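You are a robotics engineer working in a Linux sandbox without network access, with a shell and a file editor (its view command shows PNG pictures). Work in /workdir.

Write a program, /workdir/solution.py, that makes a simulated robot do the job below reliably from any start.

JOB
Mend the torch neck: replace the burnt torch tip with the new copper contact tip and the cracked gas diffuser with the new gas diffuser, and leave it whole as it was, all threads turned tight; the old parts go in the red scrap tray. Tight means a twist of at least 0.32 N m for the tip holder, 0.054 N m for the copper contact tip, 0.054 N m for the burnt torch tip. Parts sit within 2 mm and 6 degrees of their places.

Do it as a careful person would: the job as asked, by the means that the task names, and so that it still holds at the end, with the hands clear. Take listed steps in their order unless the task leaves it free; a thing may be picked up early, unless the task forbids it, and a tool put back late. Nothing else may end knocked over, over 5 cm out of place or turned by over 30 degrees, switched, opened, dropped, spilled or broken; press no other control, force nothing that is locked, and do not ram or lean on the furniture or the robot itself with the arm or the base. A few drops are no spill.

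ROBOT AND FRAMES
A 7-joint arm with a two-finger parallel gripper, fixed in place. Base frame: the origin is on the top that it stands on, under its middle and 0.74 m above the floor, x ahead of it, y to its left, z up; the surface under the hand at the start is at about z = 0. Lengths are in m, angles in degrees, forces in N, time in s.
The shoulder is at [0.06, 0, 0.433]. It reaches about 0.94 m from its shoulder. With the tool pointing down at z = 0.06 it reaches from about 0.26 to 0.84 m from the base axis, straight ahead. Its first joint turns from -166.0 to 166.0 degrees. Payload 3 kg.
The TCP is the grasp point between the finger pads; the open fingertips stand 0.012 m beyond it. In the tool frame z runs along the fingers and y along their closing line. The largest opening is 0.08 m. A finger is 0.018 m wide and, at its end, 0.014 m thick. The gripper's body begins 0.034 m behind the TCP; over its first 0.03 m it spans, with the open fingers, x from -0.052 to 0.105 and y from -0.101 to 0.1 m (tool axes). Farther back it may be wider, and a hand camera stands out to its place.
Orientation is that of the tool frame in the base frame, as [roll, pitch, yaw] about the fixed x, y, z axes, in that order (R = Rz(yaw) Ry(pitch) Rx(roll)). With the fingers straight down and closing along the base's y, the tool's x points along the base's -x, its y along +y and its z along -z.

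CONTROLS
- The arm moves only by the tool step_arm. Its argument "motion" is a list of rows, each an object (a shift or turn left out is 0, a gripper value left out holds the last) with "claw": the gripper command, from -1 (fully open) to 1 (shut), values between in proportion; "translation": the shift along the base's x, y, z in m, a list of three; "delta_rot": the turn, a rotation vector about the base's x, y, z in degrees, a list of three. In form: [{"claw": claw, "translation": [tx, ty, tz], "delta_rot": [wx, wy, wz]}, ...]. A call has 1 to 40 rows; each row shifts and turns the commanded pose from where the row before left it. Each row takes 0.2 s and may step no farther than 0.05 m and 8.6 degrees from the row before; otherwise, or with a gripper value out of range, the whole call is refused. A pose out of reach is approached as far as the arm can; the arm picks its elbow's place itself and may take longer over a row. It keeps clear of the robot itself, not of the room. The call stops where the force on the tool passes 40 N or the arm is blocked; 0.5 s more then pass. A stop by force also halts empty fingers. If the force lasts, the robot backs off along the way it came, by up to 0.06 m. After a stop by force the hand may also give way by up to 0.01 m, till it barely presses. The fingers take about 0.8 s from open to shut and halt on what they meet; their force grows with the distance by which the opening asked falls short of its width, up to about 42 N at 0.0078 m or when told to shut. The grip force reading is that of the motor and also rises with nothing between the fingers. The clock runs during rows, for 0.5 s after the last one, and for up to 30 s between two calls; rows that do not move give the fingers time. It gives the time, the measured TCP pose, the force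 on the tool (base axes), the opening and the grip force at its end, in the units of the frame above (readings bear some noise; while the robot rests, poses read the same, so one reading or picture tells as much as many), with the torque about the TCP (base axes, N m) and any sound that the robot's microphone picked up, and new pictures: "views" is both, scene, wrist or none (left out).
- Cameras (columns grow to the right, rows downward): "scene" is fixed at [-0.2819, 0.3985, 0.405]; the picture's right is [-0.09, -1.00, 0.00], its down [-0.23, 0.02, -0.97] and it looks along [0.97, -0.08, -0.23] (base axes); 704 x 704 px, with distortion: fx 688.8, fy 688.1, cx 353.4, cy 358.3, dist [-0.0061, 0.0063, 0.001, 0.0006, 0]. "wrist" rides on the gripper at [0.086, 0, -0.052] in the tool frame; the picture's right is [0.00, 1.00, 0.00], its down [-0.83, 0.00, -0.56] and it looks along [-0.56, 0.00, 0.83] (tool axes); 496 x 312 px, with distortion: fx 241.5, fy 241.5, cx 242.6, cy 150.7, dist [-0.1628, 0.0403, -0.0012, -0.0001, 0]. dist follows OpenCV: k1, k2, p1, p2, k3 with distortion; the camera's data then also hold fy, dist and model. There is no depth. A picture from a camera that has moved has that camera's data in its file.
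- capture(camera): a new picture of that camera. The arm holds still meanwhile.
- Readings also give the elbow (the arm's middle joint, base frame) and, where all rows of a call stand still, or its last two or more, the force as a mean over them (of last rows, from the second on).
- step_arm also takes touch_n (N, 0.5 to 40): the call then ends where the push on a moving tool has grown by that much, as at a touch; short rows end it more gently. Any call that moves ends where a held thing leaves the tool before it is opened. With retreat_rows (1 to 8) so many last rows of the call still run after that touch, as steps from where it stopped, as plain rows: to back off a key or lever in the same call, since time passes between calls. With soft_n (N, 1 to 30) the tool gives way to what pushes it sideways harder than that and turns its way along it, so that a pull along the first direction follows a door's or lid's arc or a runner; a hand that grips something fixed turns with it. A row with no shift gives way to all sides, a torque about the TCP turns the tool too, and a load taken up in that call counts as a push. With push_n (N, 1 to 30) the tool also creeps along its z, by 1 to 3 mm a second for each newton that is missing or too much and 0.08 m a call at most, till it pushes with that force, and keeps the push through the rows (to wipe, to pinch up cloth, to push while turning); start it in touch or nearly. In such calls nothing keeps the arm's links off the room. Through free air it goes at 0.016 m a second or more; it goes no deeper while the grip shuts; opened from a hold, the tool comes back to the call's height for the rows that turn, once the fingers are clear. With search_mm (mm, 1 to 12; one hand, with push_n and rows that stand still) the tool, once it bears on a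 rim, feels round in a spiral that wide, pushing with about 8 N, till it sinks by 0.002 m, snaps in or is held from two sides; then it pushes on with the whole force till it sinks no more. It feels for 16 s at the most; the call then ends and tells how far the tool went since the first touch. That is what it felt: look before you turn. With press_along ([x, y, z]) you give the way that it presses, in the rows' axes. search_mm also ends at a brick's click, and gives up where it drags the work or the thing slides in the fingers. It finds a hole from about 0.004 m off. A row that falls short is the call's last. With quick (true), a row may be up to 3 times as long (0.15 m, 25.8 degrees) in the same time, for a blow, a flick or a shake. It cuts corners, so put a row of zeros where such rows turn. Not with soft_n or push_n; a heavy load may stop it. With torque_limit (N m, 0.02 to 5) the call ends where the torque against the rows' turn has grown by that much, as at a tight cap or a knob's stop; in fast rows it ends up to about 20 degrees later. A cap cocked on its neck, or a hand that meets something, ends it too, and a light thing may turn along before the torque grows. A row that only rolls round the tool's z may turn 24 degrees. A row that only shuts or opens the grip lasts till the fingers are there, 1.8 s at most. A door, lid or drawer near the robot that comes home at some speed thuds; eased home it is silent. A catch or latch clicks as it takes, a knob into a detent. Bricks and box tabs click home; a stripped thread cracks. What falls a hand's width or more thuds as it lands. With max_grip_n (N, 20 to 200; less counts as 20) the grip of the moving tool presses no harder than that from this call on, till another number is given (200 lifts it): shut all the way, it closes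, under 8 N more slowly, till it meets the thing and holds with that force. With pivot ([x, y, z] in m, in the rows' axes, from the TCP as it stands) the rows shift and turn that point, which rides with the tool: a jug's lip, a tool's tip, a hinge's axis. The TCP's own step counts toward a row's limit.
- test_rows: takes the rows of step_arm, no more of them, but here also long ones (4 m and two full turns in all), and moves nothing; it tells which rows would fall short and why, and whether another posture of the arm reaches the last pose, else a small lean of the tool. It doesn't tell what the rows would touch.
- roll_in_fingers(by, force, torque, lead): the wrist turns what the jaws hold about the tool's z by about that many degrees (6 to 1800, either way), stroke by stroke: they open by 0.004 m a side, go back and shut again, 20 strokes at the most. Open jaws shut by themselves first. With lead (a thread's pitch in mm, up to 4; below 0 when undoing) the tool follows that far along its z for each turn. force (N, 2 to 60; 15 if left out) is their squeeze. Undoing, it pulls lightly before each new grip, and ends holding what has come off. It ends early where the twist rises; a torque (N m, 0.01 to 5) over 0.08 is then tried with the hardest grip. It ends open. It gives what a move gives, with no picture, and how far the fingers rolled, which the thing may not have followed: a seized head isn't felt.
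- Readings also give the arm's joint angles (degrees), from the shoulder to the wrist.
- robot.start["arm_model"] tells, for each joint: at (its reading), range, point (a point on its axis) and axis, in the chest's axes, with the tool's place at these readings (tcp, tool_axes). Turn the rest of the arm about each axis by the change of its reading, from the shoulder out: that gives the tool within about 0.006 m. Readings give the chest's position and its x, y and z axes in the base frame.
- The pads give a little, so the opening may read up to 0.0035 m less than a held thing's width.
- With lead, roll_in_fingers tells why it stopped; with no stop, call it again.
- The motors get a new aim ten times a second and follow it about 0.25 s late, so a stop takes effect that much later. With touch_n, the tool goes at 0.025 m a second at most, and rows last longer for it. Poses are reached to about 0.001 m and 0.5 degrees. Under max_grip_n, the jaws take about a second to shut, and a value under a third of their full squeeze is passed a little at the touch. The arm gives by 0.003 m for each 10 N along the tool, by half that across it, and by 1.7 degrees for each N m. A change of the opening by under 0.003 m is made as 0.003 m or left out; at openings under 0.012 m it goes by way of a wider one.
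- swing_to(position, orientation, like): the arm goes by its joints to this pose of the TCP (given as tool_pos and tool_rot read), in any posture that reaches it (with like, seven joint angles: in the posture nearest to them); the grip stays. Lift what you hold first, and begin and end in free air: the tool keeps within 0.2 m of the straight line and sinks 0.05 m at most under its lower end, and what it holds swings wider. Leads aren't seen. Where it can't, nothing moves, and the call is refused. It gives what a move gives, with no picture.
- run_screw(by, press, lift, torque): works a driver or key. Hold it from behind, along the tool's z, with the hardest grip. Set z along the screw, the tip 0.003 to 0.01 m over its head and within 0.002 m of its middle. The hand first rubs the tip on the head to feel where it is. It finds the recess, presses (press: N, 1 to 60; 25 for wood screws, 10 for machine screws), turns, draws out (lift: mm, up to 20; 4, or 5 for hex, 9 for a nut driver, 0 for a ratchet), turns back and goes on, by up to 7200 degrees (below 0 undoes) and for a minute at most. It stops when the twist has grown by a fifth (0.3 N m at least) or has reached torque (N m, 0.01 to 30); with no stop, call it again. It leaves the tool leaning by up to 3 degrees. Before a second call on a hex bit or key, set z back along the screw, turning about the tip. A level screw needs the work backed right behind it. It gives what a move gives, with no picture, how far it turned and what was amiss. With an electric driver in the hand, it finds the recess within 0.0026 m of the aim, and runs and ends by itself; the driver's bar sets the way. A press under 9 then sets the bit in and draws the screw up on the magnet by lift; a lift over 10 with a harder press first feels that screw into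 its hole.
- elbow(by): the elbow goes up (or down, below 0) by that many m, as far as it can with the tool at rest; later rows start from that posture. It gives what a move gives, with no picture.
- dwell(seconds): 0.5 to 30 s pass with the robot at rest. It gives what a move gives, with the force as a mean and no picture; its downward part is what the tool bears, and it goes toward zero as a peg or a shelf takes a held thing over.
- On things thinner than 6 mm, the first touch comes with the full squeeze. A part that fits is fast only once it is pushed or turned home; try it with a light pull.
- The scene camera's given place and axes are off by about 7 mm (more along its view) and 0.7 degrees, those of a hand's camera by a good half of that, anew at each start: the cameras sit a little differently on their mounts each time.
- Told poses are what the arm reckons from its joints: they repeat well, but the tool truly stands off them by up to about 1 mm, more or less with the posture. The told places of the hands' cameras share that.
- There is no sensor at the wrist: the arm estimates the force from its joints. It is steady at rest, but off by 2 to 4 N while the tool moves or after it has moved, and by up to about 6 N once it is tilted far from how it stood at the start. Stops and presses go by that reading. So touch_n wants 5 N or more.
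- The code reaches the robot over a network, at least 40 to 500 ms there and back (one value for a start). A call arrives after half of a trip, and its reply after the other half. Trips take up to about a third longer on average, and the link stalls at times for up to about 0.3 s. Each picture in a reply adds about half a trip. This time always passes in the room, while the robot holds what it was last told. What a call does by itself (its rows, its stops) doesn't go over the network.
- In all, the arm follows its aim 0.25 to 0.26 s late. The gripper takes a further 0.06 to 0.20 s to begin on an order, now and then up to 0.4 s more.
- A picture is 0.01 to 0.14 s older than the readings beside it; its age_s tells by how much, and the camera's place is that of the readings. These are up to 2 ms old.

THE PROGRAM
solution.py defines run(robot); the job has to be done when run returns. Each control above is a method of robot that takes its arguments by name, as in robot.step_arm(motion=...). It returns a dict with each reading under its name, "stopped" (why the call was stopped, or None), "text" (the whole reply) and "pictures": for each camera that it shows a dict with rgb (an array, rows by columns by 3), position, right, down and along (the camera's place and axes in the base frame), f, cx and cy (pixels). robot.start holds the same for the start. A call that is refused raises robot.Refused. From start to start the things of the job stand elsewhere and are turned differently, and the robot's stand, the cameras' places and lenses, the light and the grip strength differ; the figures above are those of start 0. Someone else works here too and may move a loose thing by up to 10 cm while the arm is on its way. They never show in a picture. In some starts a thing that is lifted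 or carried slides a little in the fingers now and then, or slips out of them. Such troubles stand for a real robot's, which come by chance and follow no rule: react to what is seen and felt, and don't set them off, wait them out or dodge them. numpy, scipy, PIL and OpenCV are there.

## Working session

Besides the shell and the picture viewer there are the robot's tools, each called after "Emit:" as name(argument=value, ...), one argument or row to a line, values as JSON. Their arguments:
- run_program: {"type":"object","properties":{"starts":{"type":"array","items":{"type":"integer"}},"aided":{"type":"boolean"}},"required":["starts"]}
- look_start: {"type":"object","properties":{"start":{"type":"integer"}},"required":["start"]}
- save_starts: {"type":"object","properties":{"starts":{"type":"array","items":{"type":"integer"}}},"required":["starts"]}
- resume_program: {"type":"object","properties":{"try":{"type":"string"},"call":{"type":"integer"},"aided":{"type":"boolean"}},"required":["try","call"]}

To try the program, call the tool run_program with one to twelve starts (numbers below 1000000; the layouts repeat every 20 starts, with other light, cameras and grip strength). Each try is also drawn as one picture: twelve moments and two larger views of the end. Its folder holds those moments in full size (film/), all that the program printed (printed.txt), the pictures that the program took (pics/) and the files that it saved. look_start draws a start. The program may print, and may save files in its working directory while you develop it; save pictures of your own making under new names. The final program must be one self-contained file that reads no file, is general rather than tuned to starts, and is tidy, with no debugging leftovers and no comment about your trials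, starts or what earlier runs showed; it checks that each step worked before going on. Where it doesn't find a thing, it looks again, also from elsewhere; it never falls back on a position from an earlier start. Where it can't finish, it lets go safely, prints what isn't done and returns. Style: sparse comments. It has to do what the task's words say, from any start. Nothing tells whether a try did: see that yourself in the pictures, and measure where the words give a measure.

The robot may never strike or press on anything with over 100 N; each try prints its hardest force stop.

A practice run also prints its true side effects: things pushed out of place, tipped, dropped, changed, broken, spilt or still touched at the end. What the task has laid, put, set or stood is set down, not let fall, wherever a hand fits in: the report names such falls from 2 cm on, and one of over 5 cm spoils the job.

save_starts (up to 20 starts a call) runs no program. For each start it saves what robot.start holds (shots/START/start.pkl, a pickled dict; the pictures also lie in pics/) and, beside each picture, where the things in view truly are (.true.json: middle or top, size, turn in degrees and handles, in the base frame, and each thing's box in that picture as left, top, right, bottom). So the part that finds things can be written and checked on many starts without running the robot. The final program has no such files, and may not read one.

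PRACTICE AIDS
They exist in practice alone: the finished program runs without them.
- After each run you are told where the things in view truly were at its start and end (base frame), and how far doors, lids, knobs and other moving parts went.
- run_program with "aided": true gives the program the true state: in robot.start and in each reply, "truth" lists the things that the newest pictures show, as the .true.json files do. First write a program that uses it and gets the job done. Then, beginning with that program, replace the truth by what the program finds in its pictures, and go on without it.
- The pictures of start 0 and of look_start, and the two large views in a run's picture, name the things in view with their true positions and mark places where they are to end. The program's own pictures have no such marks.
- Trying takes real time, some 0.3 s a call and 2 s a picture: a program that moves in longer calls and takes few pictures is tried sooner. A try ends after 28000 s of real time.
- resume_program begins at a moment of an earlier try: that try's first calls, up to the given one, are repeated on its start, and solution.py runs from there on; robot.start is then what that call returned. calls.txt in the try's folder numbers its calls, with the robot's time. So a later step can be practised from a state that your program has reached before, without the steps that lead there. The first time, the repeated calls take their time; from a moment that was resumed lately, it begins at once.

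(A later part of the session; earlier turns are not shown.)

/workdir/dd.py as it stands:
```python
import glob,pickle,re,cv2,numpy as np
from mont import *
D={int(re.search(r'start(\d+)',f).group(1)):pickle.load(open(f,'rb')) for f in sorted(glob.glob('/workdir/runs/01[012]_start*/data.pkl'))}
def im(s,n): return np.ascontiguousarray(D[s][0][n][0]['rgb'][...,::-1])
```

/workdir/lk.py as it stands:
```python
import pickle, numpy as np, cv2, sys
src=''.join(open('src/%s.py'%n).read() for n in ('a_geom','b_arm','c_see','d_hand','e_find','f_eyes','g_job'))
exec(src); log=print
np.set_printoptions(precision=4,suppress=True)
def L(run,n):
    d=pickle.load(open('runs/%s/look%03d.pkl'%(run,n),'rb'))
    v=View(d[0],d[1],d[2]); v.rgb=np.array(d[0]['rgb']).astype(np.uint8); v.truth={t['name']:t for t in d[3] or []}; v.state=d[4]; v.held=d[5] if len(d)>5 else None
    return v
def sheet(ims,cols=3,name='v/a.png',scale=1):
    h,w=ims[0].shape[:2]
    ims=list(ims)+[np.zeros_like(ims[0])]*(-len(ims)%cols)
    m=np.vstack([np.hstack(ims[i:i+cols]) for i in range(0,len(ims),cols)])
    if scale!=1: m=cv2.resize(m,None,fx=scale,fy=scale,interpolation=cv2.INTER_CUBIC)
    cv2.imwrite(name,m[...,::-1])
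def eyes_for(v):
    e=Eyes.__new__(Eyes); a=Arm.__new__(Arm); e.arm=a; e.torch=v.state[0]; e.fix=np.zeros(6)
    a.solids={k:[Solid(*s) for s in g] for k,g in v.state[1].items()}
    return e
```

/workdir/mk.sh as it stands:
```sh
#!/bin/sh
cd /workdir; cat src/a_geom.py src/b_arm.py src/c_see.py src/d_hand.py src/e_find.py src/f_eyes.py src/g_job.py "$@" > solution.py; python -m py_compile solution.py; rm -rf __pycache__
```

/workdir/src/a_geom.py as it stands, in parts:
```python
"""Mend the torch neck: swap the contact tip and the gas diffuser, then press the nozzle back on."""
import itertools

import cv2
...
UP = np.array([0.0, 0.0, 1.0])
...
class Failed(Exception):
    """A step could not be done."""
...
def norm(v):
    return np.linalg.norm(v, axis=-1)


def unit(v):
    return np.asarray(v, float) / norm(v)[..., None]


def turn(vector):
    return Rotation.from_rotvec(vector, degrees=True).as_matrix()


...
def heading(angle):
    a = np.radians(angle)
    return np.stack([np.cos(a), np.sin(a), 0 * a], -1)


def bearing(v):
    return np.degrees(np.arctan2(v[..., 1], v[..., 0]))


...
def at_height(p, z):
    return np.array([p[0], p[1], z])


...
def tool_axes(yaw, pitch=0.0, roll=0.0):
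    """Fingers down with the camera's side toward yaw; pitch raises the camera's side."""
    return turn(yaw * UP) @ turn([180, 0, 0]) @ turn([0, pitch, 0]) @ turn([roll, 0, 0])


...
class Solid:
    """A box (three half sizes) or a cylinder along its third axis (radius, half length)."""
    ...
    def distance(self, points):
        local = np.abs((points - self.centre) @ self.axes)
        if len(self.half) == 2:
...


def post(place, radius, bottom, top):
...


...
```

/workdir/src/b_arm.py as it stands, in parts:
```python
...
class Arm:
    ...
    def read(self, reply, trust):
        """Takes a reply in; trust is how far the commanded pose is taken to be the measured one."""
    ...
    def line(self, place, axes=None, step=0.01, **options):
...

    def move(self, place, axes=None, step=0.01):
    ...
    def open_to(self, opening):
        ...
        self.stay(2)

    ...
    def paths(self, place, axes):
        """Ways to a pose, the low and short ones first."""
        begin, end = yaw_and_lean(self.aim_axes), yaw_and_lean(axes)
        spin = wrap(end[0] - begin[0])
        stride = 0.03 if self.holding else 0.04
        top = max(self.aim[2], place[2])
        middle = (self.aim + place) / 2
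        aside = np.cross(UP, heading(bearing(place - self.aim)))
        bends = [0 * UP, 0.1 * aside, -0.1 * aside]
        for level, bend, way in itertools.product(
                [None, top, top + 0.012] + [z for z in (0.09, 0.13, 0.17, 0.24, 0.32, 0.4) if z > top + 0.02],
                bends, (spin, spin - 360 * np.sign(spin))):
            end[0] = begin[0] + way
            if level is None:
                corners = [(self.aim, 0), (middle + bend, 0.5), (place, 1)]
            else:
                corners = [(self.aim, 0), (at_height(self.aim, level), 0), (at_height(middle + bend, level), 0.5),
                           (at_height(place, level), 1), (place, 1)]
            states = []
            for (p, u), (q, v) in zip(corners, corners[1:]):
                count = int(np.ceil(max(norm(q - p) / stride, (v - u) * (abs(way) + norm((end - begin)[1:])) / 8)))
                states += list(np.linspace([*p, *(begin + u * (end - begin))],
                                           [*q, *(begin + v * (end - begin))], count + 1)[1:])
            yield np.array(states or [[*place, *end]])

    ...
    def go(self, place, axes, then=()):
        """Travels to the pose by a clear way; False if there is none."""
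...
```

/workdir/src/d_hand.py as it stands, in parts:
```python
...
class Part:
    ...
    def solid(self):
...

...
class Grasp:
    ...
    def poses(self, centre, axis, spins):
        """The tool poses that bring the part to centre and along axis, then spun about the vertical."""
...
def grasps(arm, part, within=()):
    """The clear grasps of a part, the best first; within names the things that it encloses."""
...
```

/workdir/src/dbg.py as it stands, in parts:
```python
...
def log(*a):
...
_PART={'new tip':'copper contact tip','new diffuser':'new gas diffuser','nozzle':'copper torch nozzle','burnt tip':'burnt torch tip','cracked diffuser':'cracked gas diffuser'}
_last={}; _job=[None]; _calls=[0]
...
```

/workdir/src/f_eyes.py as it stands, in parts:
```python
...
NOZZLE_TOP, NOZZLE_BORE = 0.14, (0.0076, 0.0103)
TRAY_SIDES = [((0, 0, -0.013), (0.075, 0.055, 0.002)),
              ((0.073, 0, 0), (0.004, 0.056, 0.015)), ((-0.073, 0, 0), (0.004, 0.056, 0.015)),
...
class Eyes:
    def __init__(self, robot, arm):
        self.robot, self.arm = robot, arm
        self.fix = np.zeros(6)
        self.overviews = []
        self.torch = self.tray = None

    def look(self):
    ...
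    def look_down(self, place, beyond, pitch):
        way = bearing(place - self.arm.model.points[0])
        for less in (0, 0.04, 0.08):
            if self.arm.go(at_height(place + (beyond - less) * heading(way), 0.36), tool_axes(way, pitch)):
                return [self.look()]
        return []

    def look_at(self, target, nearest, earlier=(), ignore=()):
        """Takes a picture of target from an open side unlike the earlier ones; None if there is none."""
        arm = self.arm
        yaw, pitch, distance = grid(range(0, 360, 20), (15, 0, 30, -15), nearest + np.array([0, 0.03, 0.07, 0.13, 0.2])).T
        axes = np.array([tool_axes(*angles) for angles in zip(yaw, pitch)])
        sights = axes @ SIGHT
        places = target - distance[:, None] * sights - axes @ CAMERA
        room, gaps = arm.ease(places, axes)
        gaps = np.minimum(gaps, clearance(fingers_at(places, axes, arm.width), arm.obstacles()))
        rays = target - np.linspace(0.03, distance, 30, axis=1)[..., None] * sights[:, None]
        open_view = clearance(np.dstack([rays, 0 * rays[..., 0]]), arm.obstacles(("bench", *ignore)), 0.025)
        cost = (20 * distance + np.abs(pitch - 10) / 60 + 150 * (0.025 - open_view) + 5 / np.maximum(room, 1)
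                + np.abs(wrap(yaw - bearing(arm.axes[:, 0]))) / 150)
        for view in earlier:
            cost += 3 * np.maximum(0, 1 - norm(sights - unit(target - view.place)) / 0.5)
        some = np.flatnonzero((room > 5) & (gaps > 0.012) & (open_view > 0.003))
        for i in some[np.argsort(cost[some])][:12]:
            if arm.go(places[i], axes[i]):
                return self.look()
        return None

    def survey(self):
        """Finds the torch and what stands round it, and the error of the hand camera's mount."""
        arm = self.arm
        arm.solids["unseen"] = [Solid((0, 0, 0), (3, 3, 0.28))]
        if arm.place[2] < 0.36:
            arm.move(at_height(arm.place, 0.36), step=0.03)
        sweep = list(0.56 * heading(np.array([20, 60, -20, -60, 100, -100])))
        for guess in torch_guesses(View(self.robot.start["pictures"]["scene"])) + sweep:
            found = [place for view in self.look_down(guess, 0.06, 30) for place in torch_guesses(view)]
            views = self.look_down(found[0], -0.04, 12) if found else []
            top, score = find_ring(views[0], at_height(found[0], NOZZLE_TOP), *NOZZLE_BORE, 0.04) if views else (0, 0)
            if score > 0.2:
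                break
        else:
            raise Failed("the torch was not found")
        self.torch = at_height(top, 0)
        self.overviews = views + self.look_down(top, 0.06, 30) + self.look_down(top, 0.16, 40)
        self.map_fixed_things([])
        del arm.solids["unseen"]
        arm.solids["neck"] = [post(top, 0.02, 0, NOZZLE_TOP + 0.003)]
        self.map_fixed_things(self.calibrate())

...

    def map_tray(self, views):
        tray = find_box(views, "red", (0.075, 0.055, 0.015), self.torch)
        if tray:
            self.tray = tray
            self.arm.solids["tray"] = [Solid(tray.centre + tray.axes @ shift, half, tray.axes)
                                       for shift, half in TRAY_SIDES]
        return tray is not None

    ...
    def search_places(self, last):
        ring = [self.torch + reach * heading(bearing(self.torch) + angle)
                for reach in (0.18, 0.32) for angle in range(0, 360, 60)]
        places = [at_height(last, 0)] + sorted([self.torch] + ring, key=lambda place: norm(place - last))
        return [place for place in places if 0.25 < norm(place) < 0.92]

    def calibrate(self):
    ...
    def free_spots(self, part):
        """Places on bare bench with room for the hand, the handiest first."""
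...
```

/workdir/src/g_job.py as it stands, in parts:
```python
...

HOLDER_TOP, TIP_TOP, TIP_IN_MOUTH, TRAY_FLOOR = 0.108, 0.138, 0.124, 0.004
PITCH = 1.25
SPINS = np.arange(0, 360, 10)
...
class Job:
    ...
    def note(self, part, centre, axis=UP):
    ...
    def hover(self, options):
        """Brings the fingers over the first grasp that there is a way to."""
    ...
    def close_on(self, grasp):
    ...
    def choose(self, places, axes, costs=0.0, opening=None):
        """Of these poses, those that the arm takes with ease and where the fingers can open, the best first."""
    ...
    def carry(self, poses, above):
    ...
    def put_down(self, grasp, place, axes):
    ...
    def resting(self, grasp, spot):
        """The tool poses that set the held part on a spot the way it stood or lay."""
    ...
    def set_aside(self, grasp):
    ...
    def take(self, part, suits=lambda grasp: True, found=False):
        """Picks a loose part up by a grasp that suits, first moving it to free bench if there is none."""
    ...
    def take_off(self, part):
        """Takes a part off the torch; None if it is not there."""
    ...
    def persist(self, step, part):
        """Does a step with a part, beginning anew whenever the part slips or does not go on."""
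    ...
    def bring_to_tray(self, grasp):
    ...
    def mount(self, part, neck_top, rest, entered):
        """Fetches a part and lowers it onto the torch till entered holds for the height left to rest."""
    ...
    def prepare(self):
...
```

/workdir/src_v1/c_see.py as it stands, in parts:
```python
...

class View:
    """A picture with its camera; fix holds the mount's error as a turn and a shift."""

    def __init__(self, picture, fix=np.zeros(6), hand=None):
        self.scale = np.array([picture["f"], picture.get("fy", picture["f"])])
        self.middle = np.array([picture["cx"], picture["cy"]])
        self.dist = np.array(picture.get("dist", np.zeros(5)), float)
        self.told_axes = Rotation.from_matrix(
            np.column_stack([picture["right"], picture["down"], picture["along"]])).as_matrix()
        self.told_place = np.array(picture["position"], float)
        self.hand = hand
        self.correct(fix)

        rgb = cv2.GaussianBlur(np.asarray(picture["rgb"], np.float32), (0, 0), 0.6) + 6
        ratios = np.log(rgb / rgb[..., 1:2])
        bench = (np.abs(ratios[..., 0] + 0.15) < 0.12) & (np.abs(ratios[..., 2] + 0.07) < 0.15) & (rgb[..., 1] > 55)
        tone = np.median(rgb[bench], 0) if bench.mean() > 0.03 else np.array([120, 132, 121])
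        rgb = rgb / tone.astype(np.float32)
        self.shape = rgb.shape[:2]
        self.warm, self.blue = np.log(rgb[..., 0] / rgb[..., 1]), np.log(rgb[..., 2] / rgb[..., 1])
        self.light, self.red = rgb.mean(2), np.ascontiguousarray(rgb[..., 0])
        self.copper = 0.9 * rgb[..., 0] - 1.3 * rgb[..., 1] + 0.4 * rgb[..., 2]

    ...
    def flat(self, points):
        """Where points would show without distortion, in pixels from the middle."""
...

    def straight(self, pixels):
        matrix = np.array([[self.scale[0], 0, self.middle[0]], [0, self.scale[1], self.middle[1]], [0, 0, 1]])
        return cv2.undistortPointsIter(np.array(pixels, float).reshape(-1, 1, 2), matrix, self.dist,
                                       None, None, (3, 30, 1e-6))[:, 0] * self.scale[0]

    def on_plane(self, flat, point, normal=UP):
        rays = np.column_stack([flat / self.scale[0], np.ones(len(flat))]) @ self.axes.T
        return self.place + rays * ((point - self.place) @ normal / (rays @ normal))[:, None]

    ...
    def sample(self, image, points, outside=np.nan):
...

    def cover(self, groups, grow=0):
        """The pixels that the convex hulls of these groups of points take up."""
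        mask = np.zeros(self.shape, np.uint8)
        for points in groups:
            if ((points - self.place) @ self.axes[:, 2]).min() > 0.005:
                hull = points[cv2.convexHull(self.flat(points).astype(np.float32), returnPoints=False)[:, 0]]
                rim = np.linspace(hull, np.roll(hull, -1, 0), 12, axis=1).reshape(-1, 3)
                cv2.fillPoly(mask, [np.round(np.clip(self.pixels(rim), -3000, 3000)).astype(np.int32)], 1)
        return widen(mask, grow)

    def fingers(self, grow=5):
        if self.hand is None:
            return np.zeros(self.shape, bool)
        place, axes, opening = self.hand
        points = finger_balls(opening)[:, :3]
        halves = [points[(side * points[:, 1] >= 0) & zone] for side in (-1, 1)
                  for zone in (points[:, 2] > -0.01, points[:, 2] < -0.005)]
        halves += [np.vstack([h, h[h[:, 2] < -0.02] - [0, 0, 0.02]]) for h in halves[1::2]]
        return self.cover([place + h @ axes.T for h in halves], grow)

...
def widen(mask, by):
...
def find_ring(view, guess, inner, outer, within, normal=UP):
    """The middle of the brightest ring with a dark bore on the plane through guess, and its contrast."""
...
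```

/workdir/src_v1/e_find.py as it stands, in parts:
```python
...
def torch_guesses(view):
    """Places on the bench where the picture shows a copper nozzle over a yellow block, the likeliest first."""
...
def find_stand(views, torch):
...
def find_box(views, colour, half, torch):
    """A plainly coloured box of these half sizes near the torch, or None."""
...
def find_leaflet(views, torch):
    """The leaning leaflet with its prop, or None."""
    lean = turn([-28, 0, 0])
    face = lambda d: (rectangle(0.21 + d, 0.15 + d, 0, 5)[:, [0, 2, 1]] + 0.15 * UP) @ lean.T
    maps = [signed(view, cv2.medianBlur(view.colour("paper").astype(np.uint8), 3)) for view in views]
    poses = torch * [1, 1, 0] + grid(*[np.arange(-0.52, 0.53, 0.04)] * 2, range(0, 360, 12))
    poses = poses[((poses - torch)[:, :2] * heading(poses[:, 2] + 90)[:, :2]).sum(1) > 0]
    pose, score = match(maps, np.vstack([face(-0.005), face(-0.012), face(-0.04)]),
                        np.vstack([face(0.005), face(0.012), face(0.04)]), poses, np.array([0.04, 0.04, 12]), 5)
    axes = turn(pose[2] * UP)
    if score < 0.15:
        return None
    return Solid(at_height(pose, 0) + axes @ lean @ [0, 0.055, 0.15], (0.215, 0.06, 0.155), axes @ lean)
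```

Emit:
run_program(
  starts=[6,7],
  aided=true,
)

```text
start 6: the program crashed; ended at 502 s after 152 calls; force stops 0; side effects: none; picture: runs/016_start6/film.png
truly, at the start (base frame, m): new gas diffuser middle [0.516, 0.095, 0.01], turned 15.0 degrees; copper contact tip middle [0.651, 0.225, 0.006], turned -120.0 degrees; copper torch nozzle middle [0.566, 0.283, 0.101], turned -135.0 degrees; scrap top [0.707, 0.438, 0.004], turned -135.0 degrees
truly, at the end (base frame, m): neck insulator middle [0.566, 0.283, 0.07], turned -135.0 degrees; new gas diffuser middle [0.516, 0.095, 0.01], turned 15.0 degrees; tip holder middle [0.566, 0.283, 0.093], turned -135.0 degrees; copper contact tip middle [0.651, 0.225, 0.006], turned -120.0 degrees; copper torch nozzle middle [0.387, 0.34, 0.039], turned -45.0 degrees; burnt torch tip middle [0.583, 0.507, 0.006], turned 154.0 degrees; cracked gas diffuser middle [0.566, 0.283, 0.097], turned -135.0 degrees; scrap top [0.707, 0.438, 0.004], turned -135.0 degrees; torch leaflet middle [0.696, 0.021, 0.133], turned -143.0 degrees
The burnt tip slipped from the fingers.
The burnt tip slipped from the fingers.
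Traceback (most recent call last):
  File "solution.py", line 1506, in run
    job.persist(step, part)
    ~~~~~~~~~~~^^^^^^^^^^^^
  File "solution.py", line 1359, in persist
    return step(part)
  File "solution.py", line 1379, in scrap
    grasp = self.take(part, found=True)
  File "solution.py", line 1286, in take
    self.nudge(part)
    ~~~~~~~~~~^^^^^^
  File "solution.py", line 1274, in nudge
    raise Failed(f"the {part.name} lies where the hand cannot get at it")
<run_path>.Failed: the burnt tip lies where the hand cannot get at it

start 7: the program crashed; ended at 266 s after 84 calls; force stops 0; side effects: none; picture: runs/016_start7/film.png
truly, at the start (base frame, m): new gas diffuser middle [0.746, 0.221, 0.01], turned 9.0 degrees; copper contact tip middle [0.44, 0.229, 0.006], turned 36.0 degrees; copper torch nozzle middle [0.6, 0.15, 0.101], turned 0.0 degrees; scrap top [0.39, 0.14, 0.004], turned 0.0 degrees
truly, at the end (base frame, m): neck insulator middle [0.6, 0.15, 0.07], turned 0.0 degrees; new gas diffuser middle [0.746, 0.221, 0.01], turned 9.0 degrees; tip holder middle [0.6, 0.15, 0.093], turned 0.0 degrees; copper contact tip middle [0.433, 0.238, 0.006], turned 127.0 degrees; copper torch nozzle middle [0.52, -0.051, 0.039], turned 50.0 degrees; burnt torch tip middle [0.452, 0.233, 0.006], turned 147.0 degrees; cracked gas diffuser middle [0.6, 0.15, 0.097], turned 0.0 degrees; scrap top [0.39, 0.14, 0.004], turned 0.0 degrees; torch leaflet middle [0.706, 0.408, 0.133], turned 7.0 degrees
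The burnt tip slipped from the fingers.
Traceback (most recent call last):
  File "solution.py", line 1506, in run
    job.persist(step, part)
    ~~~~~~~~~~~^^^^^^^^^^^^
  File "solution.py", line 1359, in persist
    return step(part)
  File "solution.py", line 1376, in scrap
    self.eyes.locate(part)
    ~~~~~~~~~~~~~~~~^^^^^^
  File "solution.py", line 1104, in locate
    if self.measure(part, guess):
       ~~~~~~~~~~~~^^^^^^^^^^^^^
  File "solution.py", line 1549, in new
    t0=time.time(); r=old(self,*a,**k)
                      ~~~^^^^^^^^^^^^^
  File "solution.py", line 1078, in measure
    view = self.look_at(guess, 0.105 + part.half, tried, (part.name,))
  File "solution.py", line 911, in look_at
    if arm.go(places[i], axes[i]):
       ~~~~~~^^^^^^^^^^^^^^^^^^^^
  File "solution.py", line 381, in go
    raise Failed(f"the arm was held up on its way ({self.reply['stopped']})")
<run_path>.Failed: the arm was held up on its way (stopped in row 19: the arm was blocked (hand on something outside); the commanded pose is now the measured one)
```

```bash
cd /workdir && for s in 6 7; do echo "## $s"; sed -n '/INJECT/,$p' runs/016_start$s/log.txt | grep -E "INJECT|TRUE otip|measure |look |still|hover [bN]|blocked|TRUE TIP" | cut -c1-170 | awk '/^  look/{printf "L%s ",$2; next} {print}'; done; tail -4 runs/016_start7/log.txt | cut -c1-250
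```

```text
## 6
INJECT burnt tip
     TRUE otip [0.504, 0.38, 0.008] yaw -151.0 tilt 104
     TRUE otip [0.503, 0.38, 0.006] yaw -142.0 tilt 90
L15 L16 L17 L18  > measure burnt tip True [0.5033 0.3783 0.0032] [ 0.6578 -0.7393 -0.1441] end False 19.7s
 > hover burnt tip off [ 0.    -0.     0.008] along [-0.9745 -0.1718  0.1441] open 0.029 10.5s
L19  > still_there None 2.2s
L20 L21 L22  > measure burnt tip True [0.503  0.3783 0.0036] [ 0.6322 -0.7664 -0.1137] end False 16.6s
 > hover burnt tip off [ 0.    -0.     0.008] along [-0.9784 -0.1725  0.1137] open 0.029 9.0s
L23  > still_there None 1.8s
L24 L25 L26  > measure burnt tip True [0.5029 0.3784 0.0044] [ 0.6377 -0.7623 -0.1111] end False 14.7s
 > hover burnt tip off [ 0.    -0.     0.008] along [-0.9787 -0.1726  0.1111] open 0.029 8.4s
L27  > still_there None 1.7s
L28 L29 L30  > measure burnt tip True [0.5028 0.3782 0.0041] [ 0.6321 -0.7649 -0.1241] end False 20.1s
 > hover burnt tip off [ 0.    -0.     0.008] along [-0.9772 -0.1723  0.1241] open 0.029 14.0s
L31  > still_there None 2.7s
L32 L33 L34  > measure burnt tip True [0.5029 0.3792 0.0053] [ 0.6253 -0.7804 -0.    ] end False 23.1s
 > hover burnt tip off [ 0.    -0.     0.008] along [-0.9848 -0.1736 -0.    ] open 0.029 8.8s
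L35  > still_there [ 0.0004 -0.      0.    ] 1.7s
     TRUE otip [0.502, 0.38, 0.006] yaw -131.0 tilt 90
     TRUE otip [0.502, 0.379, 0.031] yaw -131.0 tilt 90 inhand err [ 1.6  0.1 -0.3]
     TRUE otip [0.53, 0.426, 0.055] yaw -123.0 tilt 90 inhand err [ 1.6  0.1 -0.8]
INJECT burnt tip
     TRUE otip [0.53, 0.426, 0.006] yaw -123.0 tilt 90
L36 L37 L38 L39      TRUE otip [0.568, 0.486, 0.006] yaw 154.0 tilt 90
     TRUE otip [0.583, 0.507, 0.006] yaw 154.0 tilt 90
L40  > measure burnt tip False [0.5314 0.4247 0.055 ] [ 0.6253 -0.7804 -0.    ] end False 19.0s
L41 L42 L43 L44  > measure burnt tip True [ 0.5695 -0.1581  0.0094] [-0.5457  0.838  -0.    ] end False 41.4s
 > hover None 0.0s
 > hover None 0.0s
## 7
INJECT burnt tip
     TRUE otip [0.528, 0.184, 0.007] yaw 22.0 tilt 94
     TRUE TIP [0.433, 0.238, 0.006] yaw 127.0 tilt 90
     TRUE otip [0.452, 0.233, 0.006] yaw 147.0 tilt 90
L15 L16 L17 L18 L19 L20  > measure burnt tip False [0.5705 0.1488 0.1436] [0. 0. 1.] end False 48.5s
L21   .84 locate>measure>look_at>go t 265.6 [0.4105, 0.4957, 0.3198] [180, -12, -80] F [0.8, 1.8, 1.1] w 0.0705 the wrist leant on something, up to 63 N hardest press of base
 > measure burnt tip False [0.5705 0.1488 0.1436] [0. 0. 1.] end False 48.5s
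  .82 scrap>locate>look_at>go t 259.6 [0.6139, 0.0683, 0.1977] [180, 0, -80] F [-0.4, 0.8, 0.4] w 0.0705
  look 21 [25, 24, -17, 125, 13, 32, -102]
  .84 locate>measure>look_at>go t 265.6 [0.4105, 0.4957, 0.3198] [180, -12, -80] F [0.8, 1.8, 1.1] w 0.0705 the wrist leant on something, up to 63 N hardest press of base, trunk or arm so far: 43 N stopped in row 19: the arm was blocked (hand on some
```

```bash
cd /workdir && python3 - <<'E'
from lk import *
ims=[L('016_start7',n).rgb for n in (15,16,17,21)]+[L('016_start6',n).rgb for n in (16,19,36,41,42)]
sheet(ims,3)
E
grep -A0 "84 locate" runs/016_start7/log.txt | cut -c150-400
```

```text
hardest press of base, trunk or arm so far: 43 N stopped in row 19: the arm was blocked (hand on something outside)
```

View /workdir/v/a.png

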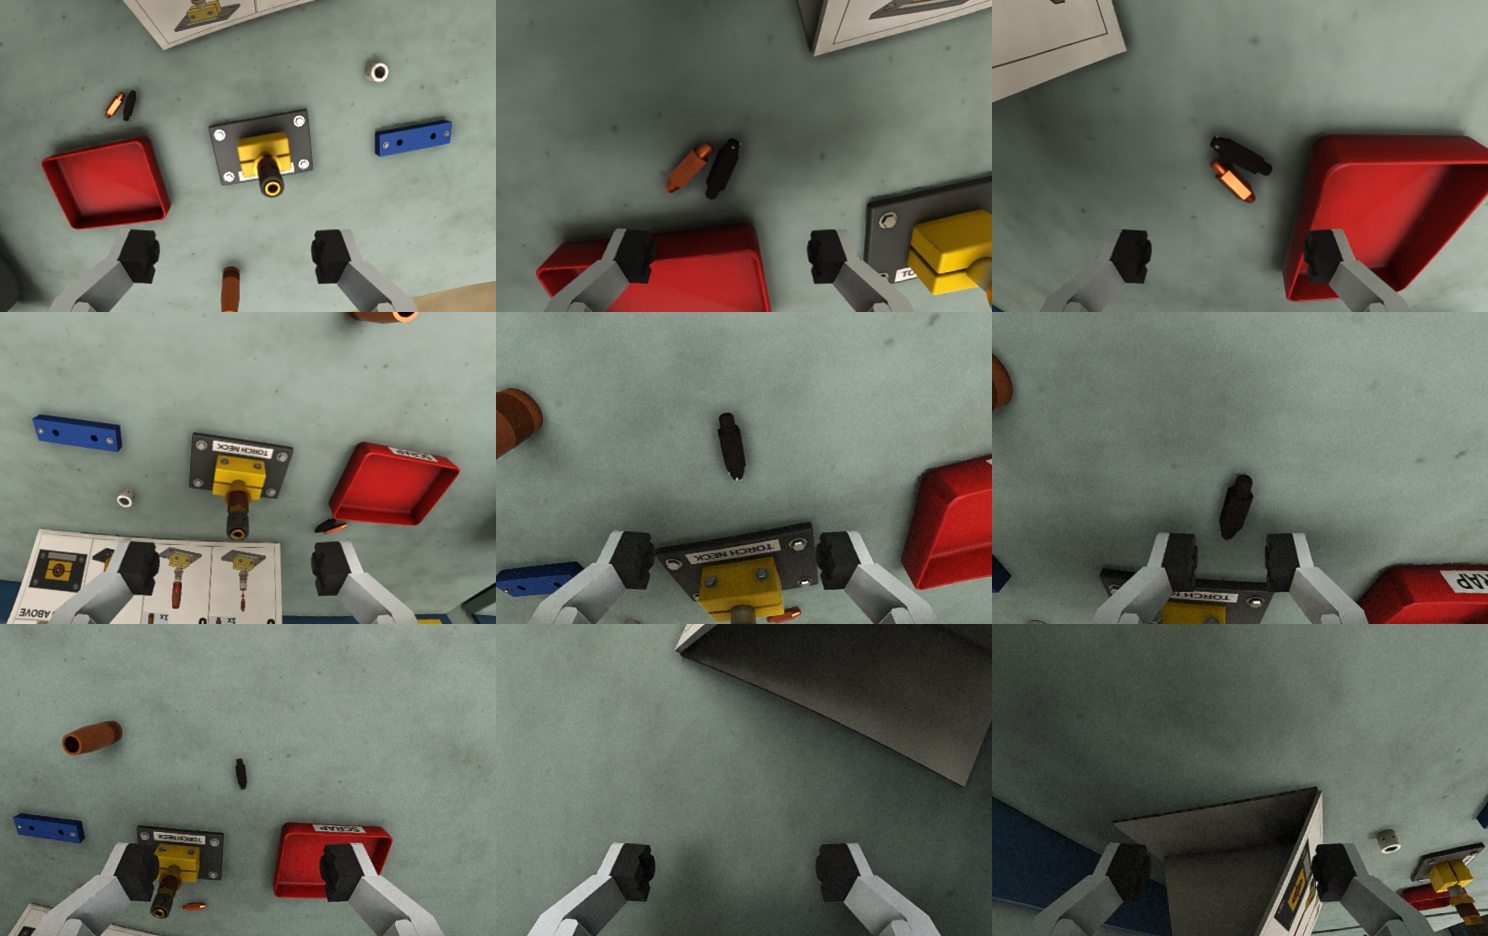

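View /workdir/runs/016_start7/film.png

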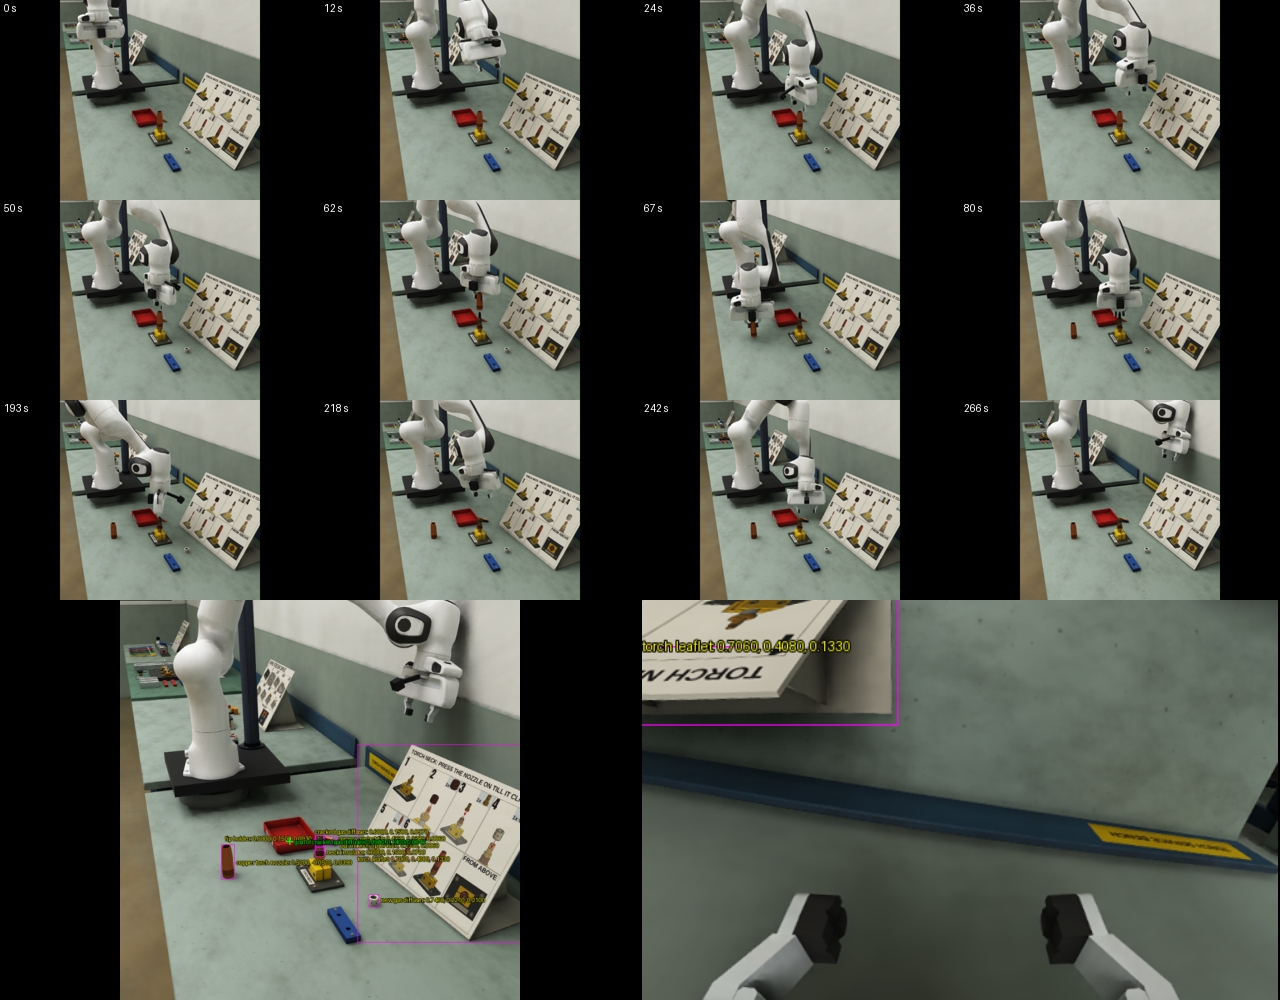

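```bash
cd /workdir && cat dz.py | head -30; python3 - <<'E'
from lk import *
ims=[]
for r,yaw in (('016_start7',0),('016_start6',-135),('014_start2',45),('015_start3',0)):
    import glob
    acc=np.zeros((200,300,3)); cnt=np.zeros((200,300,1))
    t=L(r,15).state[0]; R=turn(yaw*UP)
    ys,xs=np.mgrid[0:200,0:300]
    P=t+np.dstack([(xs-150)*.005,(110-ys)*.005,0*xs])@R.T
    for n in [1,2,3,4]+([21] if r=='016_start7' else []):
        v=L(r,n)
        s=np.dstack([v.sample(v.rgb[...,k],P,0) for k in range(3)]); ok=(v.sample(~v.fingers(),P,0)>.9)&((P-v.place)@v.axes[:,2]>.1)&(norm(v.flat(P))<400)
        new=ok&(cnt[...,0]==0); acc[new]=s[new]; cnt[new]=1
    im=cv2.resize(acc.astype(np.uint8),None,fx=2,fy=2)
    for y in (-.3,.4,.45): cv2.line(im,(0,int(2*(110-y/.005))),(600,int(2*(110-y/.005))),(255,255,0),1)
    for x in (-.5,.5): cv2.line(im,(int(2*(150+x/.005)),0),(int(2*(150+x/.005)),400),(255,255,0),1)
    ims.append(im)
sheet(ims,2)
E
```

```text
for f in ('a_geom','b_arm','c_see'): exec(open(f'src/{f}.py').read())
from dd import *
np.set_printoptions(precision=2,suppress=True,linewidth=200)
FIX=pickle.load(open('fix.pkl','rb'))
def V(s,n,fix=True):
    pic,p,R,w,_=D[s][0][n]; v=View(pic,FIX[s][0] if fix else np.zeros(6),hand=(p,R,w)); v.bgr=im(s,n); return v
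def TR(s,n,name):
    for t in D[s][0][n][4]:
        if t['name']==name: return t
def crop(img,c,h=40,z=4):
    M=np.array([[z,0,(h-c[0]+.5)*z-.5],[0,z,(h-c[1]+.5)*z-.5]],np.float32); return cv2.warpAffine(img,M,(2*h*z,2*h*z),flags=cv2.INTER_CUBIC),M
def dots(img,M,uv,col):
    for p in uv@M[:,:2].T+M[:,2]: cv2.circle(img,(int(round(p[0])),int(round(p[1]))),0,col,-1)
def unflat(v,flat): return v.pixels(v.on_plane(flat,v.place+v.axes[:,2],v.axes[:,2]))
```

View /workdir/v/a.png

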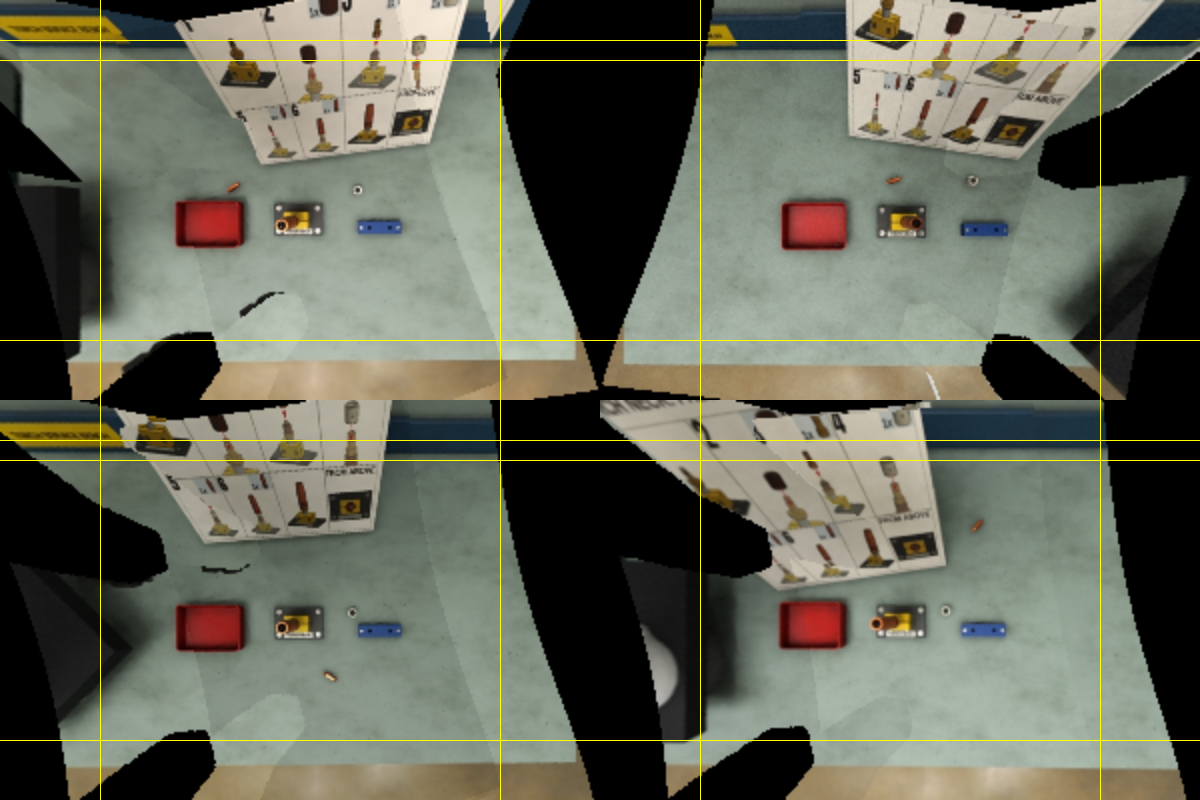

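```bash
cd /workdir && python3 - <<'E'
p='src/a_geom.py'; s=open(p).read()
s=s.replace("import itertools\n","import functools\nimport itertools\n")
open(p,'w').write(s)

p='src/b_arm.py'; s=open(p).read()
s=s.replace("stride = 0.03 if self.holding else 0.04","stride = 0.016 if self.holding else 0.04")
open(p,'w').write(s)

p='src/c_see.py'; s=open(p).read()
a=s.index('    def straight(self'); b=s.index('    def on_plane(')
s=s[:a]+'''    def straight(self, pixels):
        return undistort(pixels, self.lens)

'''+s[b:]
a=s.index('    def cover(self'); b=s.index('    def fingers(')
s=s[:a]+'''    def cover(self, groups, grow=0):
        """The pixels that the convex hulls of these groups of points take up."""
        mask = np.zeros((1000, 1000), np.uint8)
        for points in groups:
            depth = (points - self.place) @ self.axes[:, 2] - 0.01
            front, back = points[depth > 0], points[depth <= 0]
            share = depth[depth > 0, None] / (depth[depth > 0, None] - depth[depth <= 0])
            cuts = front[:, None] + share[..., None] * (back - front[:, None])
            if len(front):
                flat = self.flat(np.vstack([front, cuts.reshape(-1, 3)])) + 500
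                cv2.fillConvexPoly(mask, cv2.convexHull(np.round(flat).astype(np.int32)), 1)
        return widen(cv2.remap(mask, pixel_rays(self.shape, self.lens) + 500, None, cv2.INTER_NEAREST), grow)

'''+s[b:]
s=s.replace('''        self.told_axes = Rot''','''        self.lens = (*self.scale, *self.middle, *self.dist)
        self.told_axes = Rot''')
s=s.replace('''class View:
''','''def undistort(pixels, lens):
    fx, fy, cx, cy, *dist = lens
    return cv2.undistortPointsIter(np.array(pixels, float).reshape(-1, 1, 2), np.array([[fx, 0, cx], [0, fy, cy], [0, 0, 1]]),
                                   np.array(dist), None, None, (3, 30, 1e-6))[:, 0] * fx


@functools.lru_cache
def pixel_rays(shape, lens):
    pixels = np.dstack(np.mgrid[:shape[0], :shape[1]][::-1])
    return undistort(pixels, lens).reshape(pixels.shape).astype(np.float32)


class View:
''')
open(p,'w').write(s)

p='src/e_find.py'; s=open(p).read()
s=s.replace('''    """The leaning leaflet with its prop, or None."""''','''    """The leaning leaflet and its prop; nothing if it does not show."""''')
s=s.replace('''        return None
    return Solid(at_height(pose, 0) + axes @ lean @ [0, 0.055, 0.15], (0.215, 0.06, 0.155), axes @ lean)''','''        return []
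    return [Solid(at_height(pose, 0) + axes @ lean @ [0, 0.055, 0.15], (0.215, 0.06, 0.155), axes @ lean),
            Solid(at_height(pose, 0) + axes @ [0, 0.16, 0.1], (0.215, 0.05, 0.1), axes)]''')
open(p,'w').write(s)

p='src/f_eyes.py'; s=open(p).read()
a=s.index('    def survey(self'); b=s.index('    def map_tray(')
s=s[:a]+'''    def find_torch(self):
        """Looks out from near the base till two pictures agree on a place, then checks that from above."""
        guesses = torch_guesses(View(self.robot.start["pictures"]["scene"]))
        first = bearing(guesses[0] if guesses else self.arm.place)
        for way in first + np.array([0, 25, -25, 50, -50, 80, -80, 110, -110]):
            if not self.arm.go(at_height(0.36 * heading(way), 0.38), tool_axes(way + 180)):
                continue
            fresh = torch_guesses(self.look())
            for place in fresh:
                agreed = any(norm(place - other) < 0.06 for other in guesses)
                for view in self.look_down(place, -0.04, 12) if agreed else []:
                    top, score = find_ring(view, at_height(place, NOZZLE_TOP), *NOZZLE_BORE, 0.05)
                    if score > 0.2:
                        return top, view
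            guesses += fresh
        raise Failed("the torch was not found")

    def survey(self):
        """Finds the torch and what stands round it, and the error of the hand camera's mount."""
        arm = self.arm
        arm.solids["unseen"] = [Solid((0, 0, 0), (3, 3, 0.28))]
        if arm.place[2] < 0.36:
            arm.move(at_height(arm.place, 0.36), step=0.03)
        top, view = self.find_torch()
        self.torch = at_height(top, 0)
        self.overviews = [view] + self.look_down(top, 0.06, 30) + self.look_down(top, 0.16, 40)
        self.map_fixed_things([])
        del arm.solids["unseen"]
        arm.solids["neck"] = [post(top, 0.02, 0, NOZZLE_TOP + 0.003)]
        self.map_fixed_things(self.calibrate())

    def map_fixed_things(self, close_views):
        solids = self.arm.solids
        rack = find_box(self.overviews, "blue", (0.053, 0.015, 0.008), self.torch)
        solids["rack"] = [rack] if rack else []
        solids["leaflet"] = find_leaflet(self.overviews, self.torch) or solids.get("leaflet", [])
        solids["stand"] = find_stand(self.overviews + close_views, self.torch)
        self.map_tray(self.overviews)
        if solids["leaflet"]:
            back = solids["leaflet"][0].centre - self.torch
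        else:
            back = np.cross(self.tray.centre - self.torch, UP) if self.tray else self.torch
        axes = solids["stand"][0].axes
        axes = axes if axes[:, 1] @ back > 0 else axes @ turn(180 * UP)
        self.bench = Solid(self.torch + axes @ [0, (BENCH_BACK - BENCH_FRONT) / 2, 0],
                           (BENCH_SIDE, (BENCH_BACK + BENCH_FRONT) / 2, 0.3), axes)
        solids["wall"] = [Solid(self.torch + axes @ [0, BENCH_BACK + 0.2, 0.6], (1.2, 0.2, 0.6), axes)]

    def floor(self, place):
        """The height of what lies under a place."""
        if self.tray and self.tray.distance(at_height(place, 0.015)) < 0:
            return TRAY_FLOOR
        return max([0.0] + [solid.high[2] for name in ("stand", "rack") for solid in self.arm.solids[name]
                            if solid.distance(at_height(place, solid.centre[2])) < 0])

'''+s[b:]
s=s.replace("self.torch = self.tray = None","self.torch = self.tray = self.bench = None")
s=s.replace('''TRAY_SIDES = [''','''BENCH_FRONT, BENCH_BACK, BENCH_SIDE = 0.355, 0.425, 0.69
TRAY_FLOOR = 0.004
TRAY_SIDES = [''')
s=s.replace('''if 0.25 < norm(place) < 0.92]''','''if 0.25 < norm(place) < 0.92 and self.bench.distance(place) < 0]''')
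open(p,'w').write(s)
p='src/g_job.py'; s=open(p).read()
s=s.replace("HOLDER_TOP, TIP_TOP, TIP_IN_MOUTH, TRAY_FLOOR = 0.108, 0.138, 0.124, 0.004","HOLDER_TOP, TIP_TOP, TIP_IN_MOUTH = 0.108, 0.138, 0.124")
open(p,'w').write(s)
E
cat > src/exp1.py <<'E'

def run(robot):
    job=Job(robot); job.prepare(); a=job.arm; e=job.eyes
    job.persist(job.remove_nozzle,job.nozzle)
    B=e.bench.axes
    def views(part,c,n=3):
        a.open_to(0.07); t=[]
        a.solids[part.name]=[post(c,0.025,0,0.03)]
        e.look_at(c,0.3,ignore=("neck","stand",part.name))
        for i in range(n):
            v=e.look_at(c,0.105+part.half,t,(part.name,))
            if v: t.append(v)
    def truth(name):
        r=robot.capture(camera='scene'); 
        for t in r['truth']:
            if t['name']==name: return np.array(t['centre'])
    g=job.take_off(job.old_tip)
    sp=e.torch+B@[0.0,-0.031,0.008]
    # lean the tip onto the plate
    pl,ax=g.poses(sp+0.03*UP+B@[0.04,0,0],unit(B@[-0.5,0,1]),[0]); 
    pl,ax=g.poses(e.torch+B@[0.044,0,0.008+0.019],unit(B@[0,0.5,1]),[0])
    ok=a.go(pl[0]+0.09*UP,ax[0]); log('go',ok)
    a.line(pl[0],ax[0],0.003,touch_n=8); a.open_to(0.02); a.move(a.place+0.07*UP); robot.dwell(seconds=4)
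    log('### tip on plate'); views(job.old_tip,e.torch+B@[0.044,0.01,0.014])
    g=job.take_off(job.old_diffuser)
    c=e.torch+B@[-0.045,0,0.008]
    job.put_down(g,*job.carry(job.choose(*job.resting(g,c),opening=0.03),0.05))
    log('### dif on plate'); views(job.old_diffuser,c+0.01*UP)
    job.note(job.old_diffuser,c+0.0095*UP); g=job.hover(iter(grasps(a,job.old_diffuser))); job.close_on(g); a.move(a.place+0.06*UP)
    job.set_aside(g); log('### dif on bench'); views(job.old_diffuser,job.old_diffuser.centre)
    for part in (job.old_diffuser,job.new_diffuser):
        if part is job.new_diffuser: g=job.take(part)
        else:
            job.note(part,part.centre); g=job.hover(iter(grasps(a,part))); job.close_on(g); a.move(a.place+0.04*UP)
        c=e.free_spots(part)[0]
        pl,ax=g.poses(c+0.03*UP,unit(g.axes[:,0]+0.45*UP),SPINS)
        pl,ax=job.carry(job.choose(pl,ax) or job.choose(pl+0.03*UP,ax),0.02); a.line(pl); a.open_to(0.04); a.move(a.place+0.06*UP); robot.dwell(seconds=12)
        e.look_at(c,0.3); c=np.array([float(x) for x in _last[_PART[part.name]].split(']')[0][1:].split(',')])
        log('### lying',part.name); views(part,c,4)
E
./mk.sh src/dbg.py src/exp1.py
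```

```text
(no output)
```

Emit:
run_program(
  starts=[8,9],
  aided=true,
)

```text
start 8: the program crashed; ended at 270 s after 82 calls; force stops 0; side effects: tn diffuser worn is still touched; picture: runs/017_start8/film.png
truly, at the start (base frame, m): new gas diffuser middle [0.366, 0.268, 0.01], turned 31.0 degrees; copper contact tip middle [0.418, 0.557, 0.006], turned -20.0 degrees; copper torch nozzle middle [0.424, 0.353, 0.101], turned -135.0 degrees; scrap top [0.566, 0.509, 0.004], turned -135.0 degrees
truly, at the end (base frame, m): neck insulator middle [0.424, 0.353, 0.07], turned -135.0 degrees; new gas diffuser middle [0.366, 0.268, 0.01], turned 31.0 degrees; tip holder middle [0.424, 0.353, 0.093], turned -135.0 degrees; copper contact tip middle [0.418, 0.557, 0.006], turned -20.0 degrees; copper torch nozzle middle [0.224, 0.395, 0.039], turned -45.0 degrees; burnt torch tip middle [0.372, 0.309, 0.011], turned -27.0 degrees; cracked gas diffuser middle [0.424, 0.354, 0.132], turned -135.0 degrees; scrap top [0.566, 0.509, 0.004], turned -135.0 degrees; torch leaflet middle [0.528, 0.167, 0.133], turned -146.0 degrees; red scrap tray middle [0.566, 0.509, 0.015], turned -135.0 degrees
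Traceback (most recent call last):
  File "solution.py", line 1639, in run
    job.put_down(g,*job.carry(job.choose(*job.resting(g,c),opening=0.03),0.05))
                    ~~~~~~~~~^^^^^^^^^^^^^^^^^^^^^^^^^^^^^^^^^^^^^^^^^^^^^^^^^
  File "solution.py", line 1288, in carry
    raise Failed("there was no clear way for the hand")
<run_path>.Failed: there was no clear way for the hand

start 9: the program crashed; ended at 278 s after 83 calls; force stops 0; side effects: tn diffuser worn is still touched; picture: runs/017_start9/film.png
truly, at the start (base frame, m): new gas diffuser middle [0.582, 0.573, 0.01], turned -89.0 degrees; copper contact tip middle [0.27, 0.589, 0.006], turned 176.0 degrees; copper torch nozzle middle [0.353, 0.495, 0.101], turned 45.0 degrees; scrap top [0.212, 0.339, 0.004], turned 45.0 degrees; torch leaflet middle [0.058, 0.601, 0.133], turned 52.0 degrees
truly, at the end (base frame, m): neck insulator middle [0.354, 0.495, 0.07], turned 45.0 degrees; new gas diffuser middle [0.582, 0.573, 0.01], turned -89.0 degrees; tip holder middle [0.353, 0.495, 0.093], turned 45.0 degrees; copper contact tip middle [0.27, 0.589, 0.006], turned 176.0 degrees; copper torch nozzle middle [0.435, 0.276, 0.039], turned 95.0 degrees; burnt torch tip middle [0.38, 0.537, 0.014], turned 49.0 degrees; cracked gas diffuser middle [0.354, 0.495, 0.131], turned 45.0 degrees; scrap top [0.212, 0.339, 0.004], turned 45.0 degrees; red scrap tray middle [0.212, 0.339, 0.015], turned 45.0 degrees; torch leaflet middle [0.058, 0.601, 0.133], turned 52.0 degrees
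Traceback (most recent call last):
  File "solution.py", line 1639, in run
    job.put_down(g,*job.carry(job.choose(*job.resting(g,c),opening=0.03),0.05))
                    ~~~~~~~~~^^^^^^^^^^^^^^^^^^^^^^^^^^^^^^^^^^^^^^^^^^^^^^^^^
  File "solution.py", line 1288, in carry
    raise Failed("there was no clear way for the hand")
<run_path>.Failed: there was no clear way for the hand
```

```bash
cd /workdir && grep -A14 "### tip" runs/017_start8/log.txt | grep look\  | tr '\n' ' '; grep -A14 "### tip" runs/017_start9/log.txt | grep look\  | tr '\n' ' '; python3 - <<'E'
from lk import *
import glob
ims=[]
for r in ('017_start8','017_start9'):
    n=len(glob.glob('runs/%s/look*.pkl'%r))
    ims+=[L(r,k).rgb for k in (1,n-3,n-2,n-1)]
sheet(ims,4,scale=.75)
E
python3 - <<'E'
p='/workdir/src/exp1.py'; s=open(p).read()
s=s.replace("""    job.put_down(g,*job.carry(job.choose(*job.resting(g,c),opening=0.03),0.05))
""","""    c=e.torch+B@[-0.047,0,0.008]
    for h in (0.0,0.02,0.04,0.06):
        try: pl,ax=job.carry(job.choose(*job.resting(g,c+h*UP)),0.01); break
        except Failed: pass
    a.line(pl); a.open_to(0.028); a.move(a.place+0.08*UP); robot.dwell(seconds=8)
    e.look_at(c,0.3); c=np.array([float(x) for x in _last['cracked gas diffuser'].split(']')[0][1:].split(',')])-0.01*UP
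""").replace("""    job.note(job.old_diffuser,c+0.0095*UP); g=job.hover(iter(grasps(a,job.old_diffuser))); job.close_on(g); a.move(a.place+0.06*UP)
    job.set_aside(g); log""","""    return
    job.set_aside(g); log""")
open(p,'w').write(s)
s=s.replace(s[s.index("    sp=e.torch"):s.index("    job.set_aside(g); log")],"    job.bring_to_tray(g); g=job.take_off(job.old_diffuser)\n")
open('/workdir/src/exp2.py','w').write(s)
E
./mk.sh src/dbg.py src/exp2.py
```

```text
  look 15 [29, 9, 15, 144, 28, 26, 79]   look 16 [40, 38, 7, 143, 17, -18, -13]   look 17 [22, 39, 14, 143, -11, -11, -37]   look 18 [44, 28, 0, 131, -7, 36, -10]   look 16 [47, 29, 13, 112, 14, 38, 88]   look 17 [58, 53, 1, 93, -1, 50, -180]   look 18 [65, 45, -6, 107, 9, 28, -147]   look 19 [85, 58, -19, 93, -16, 44, -54] 
```

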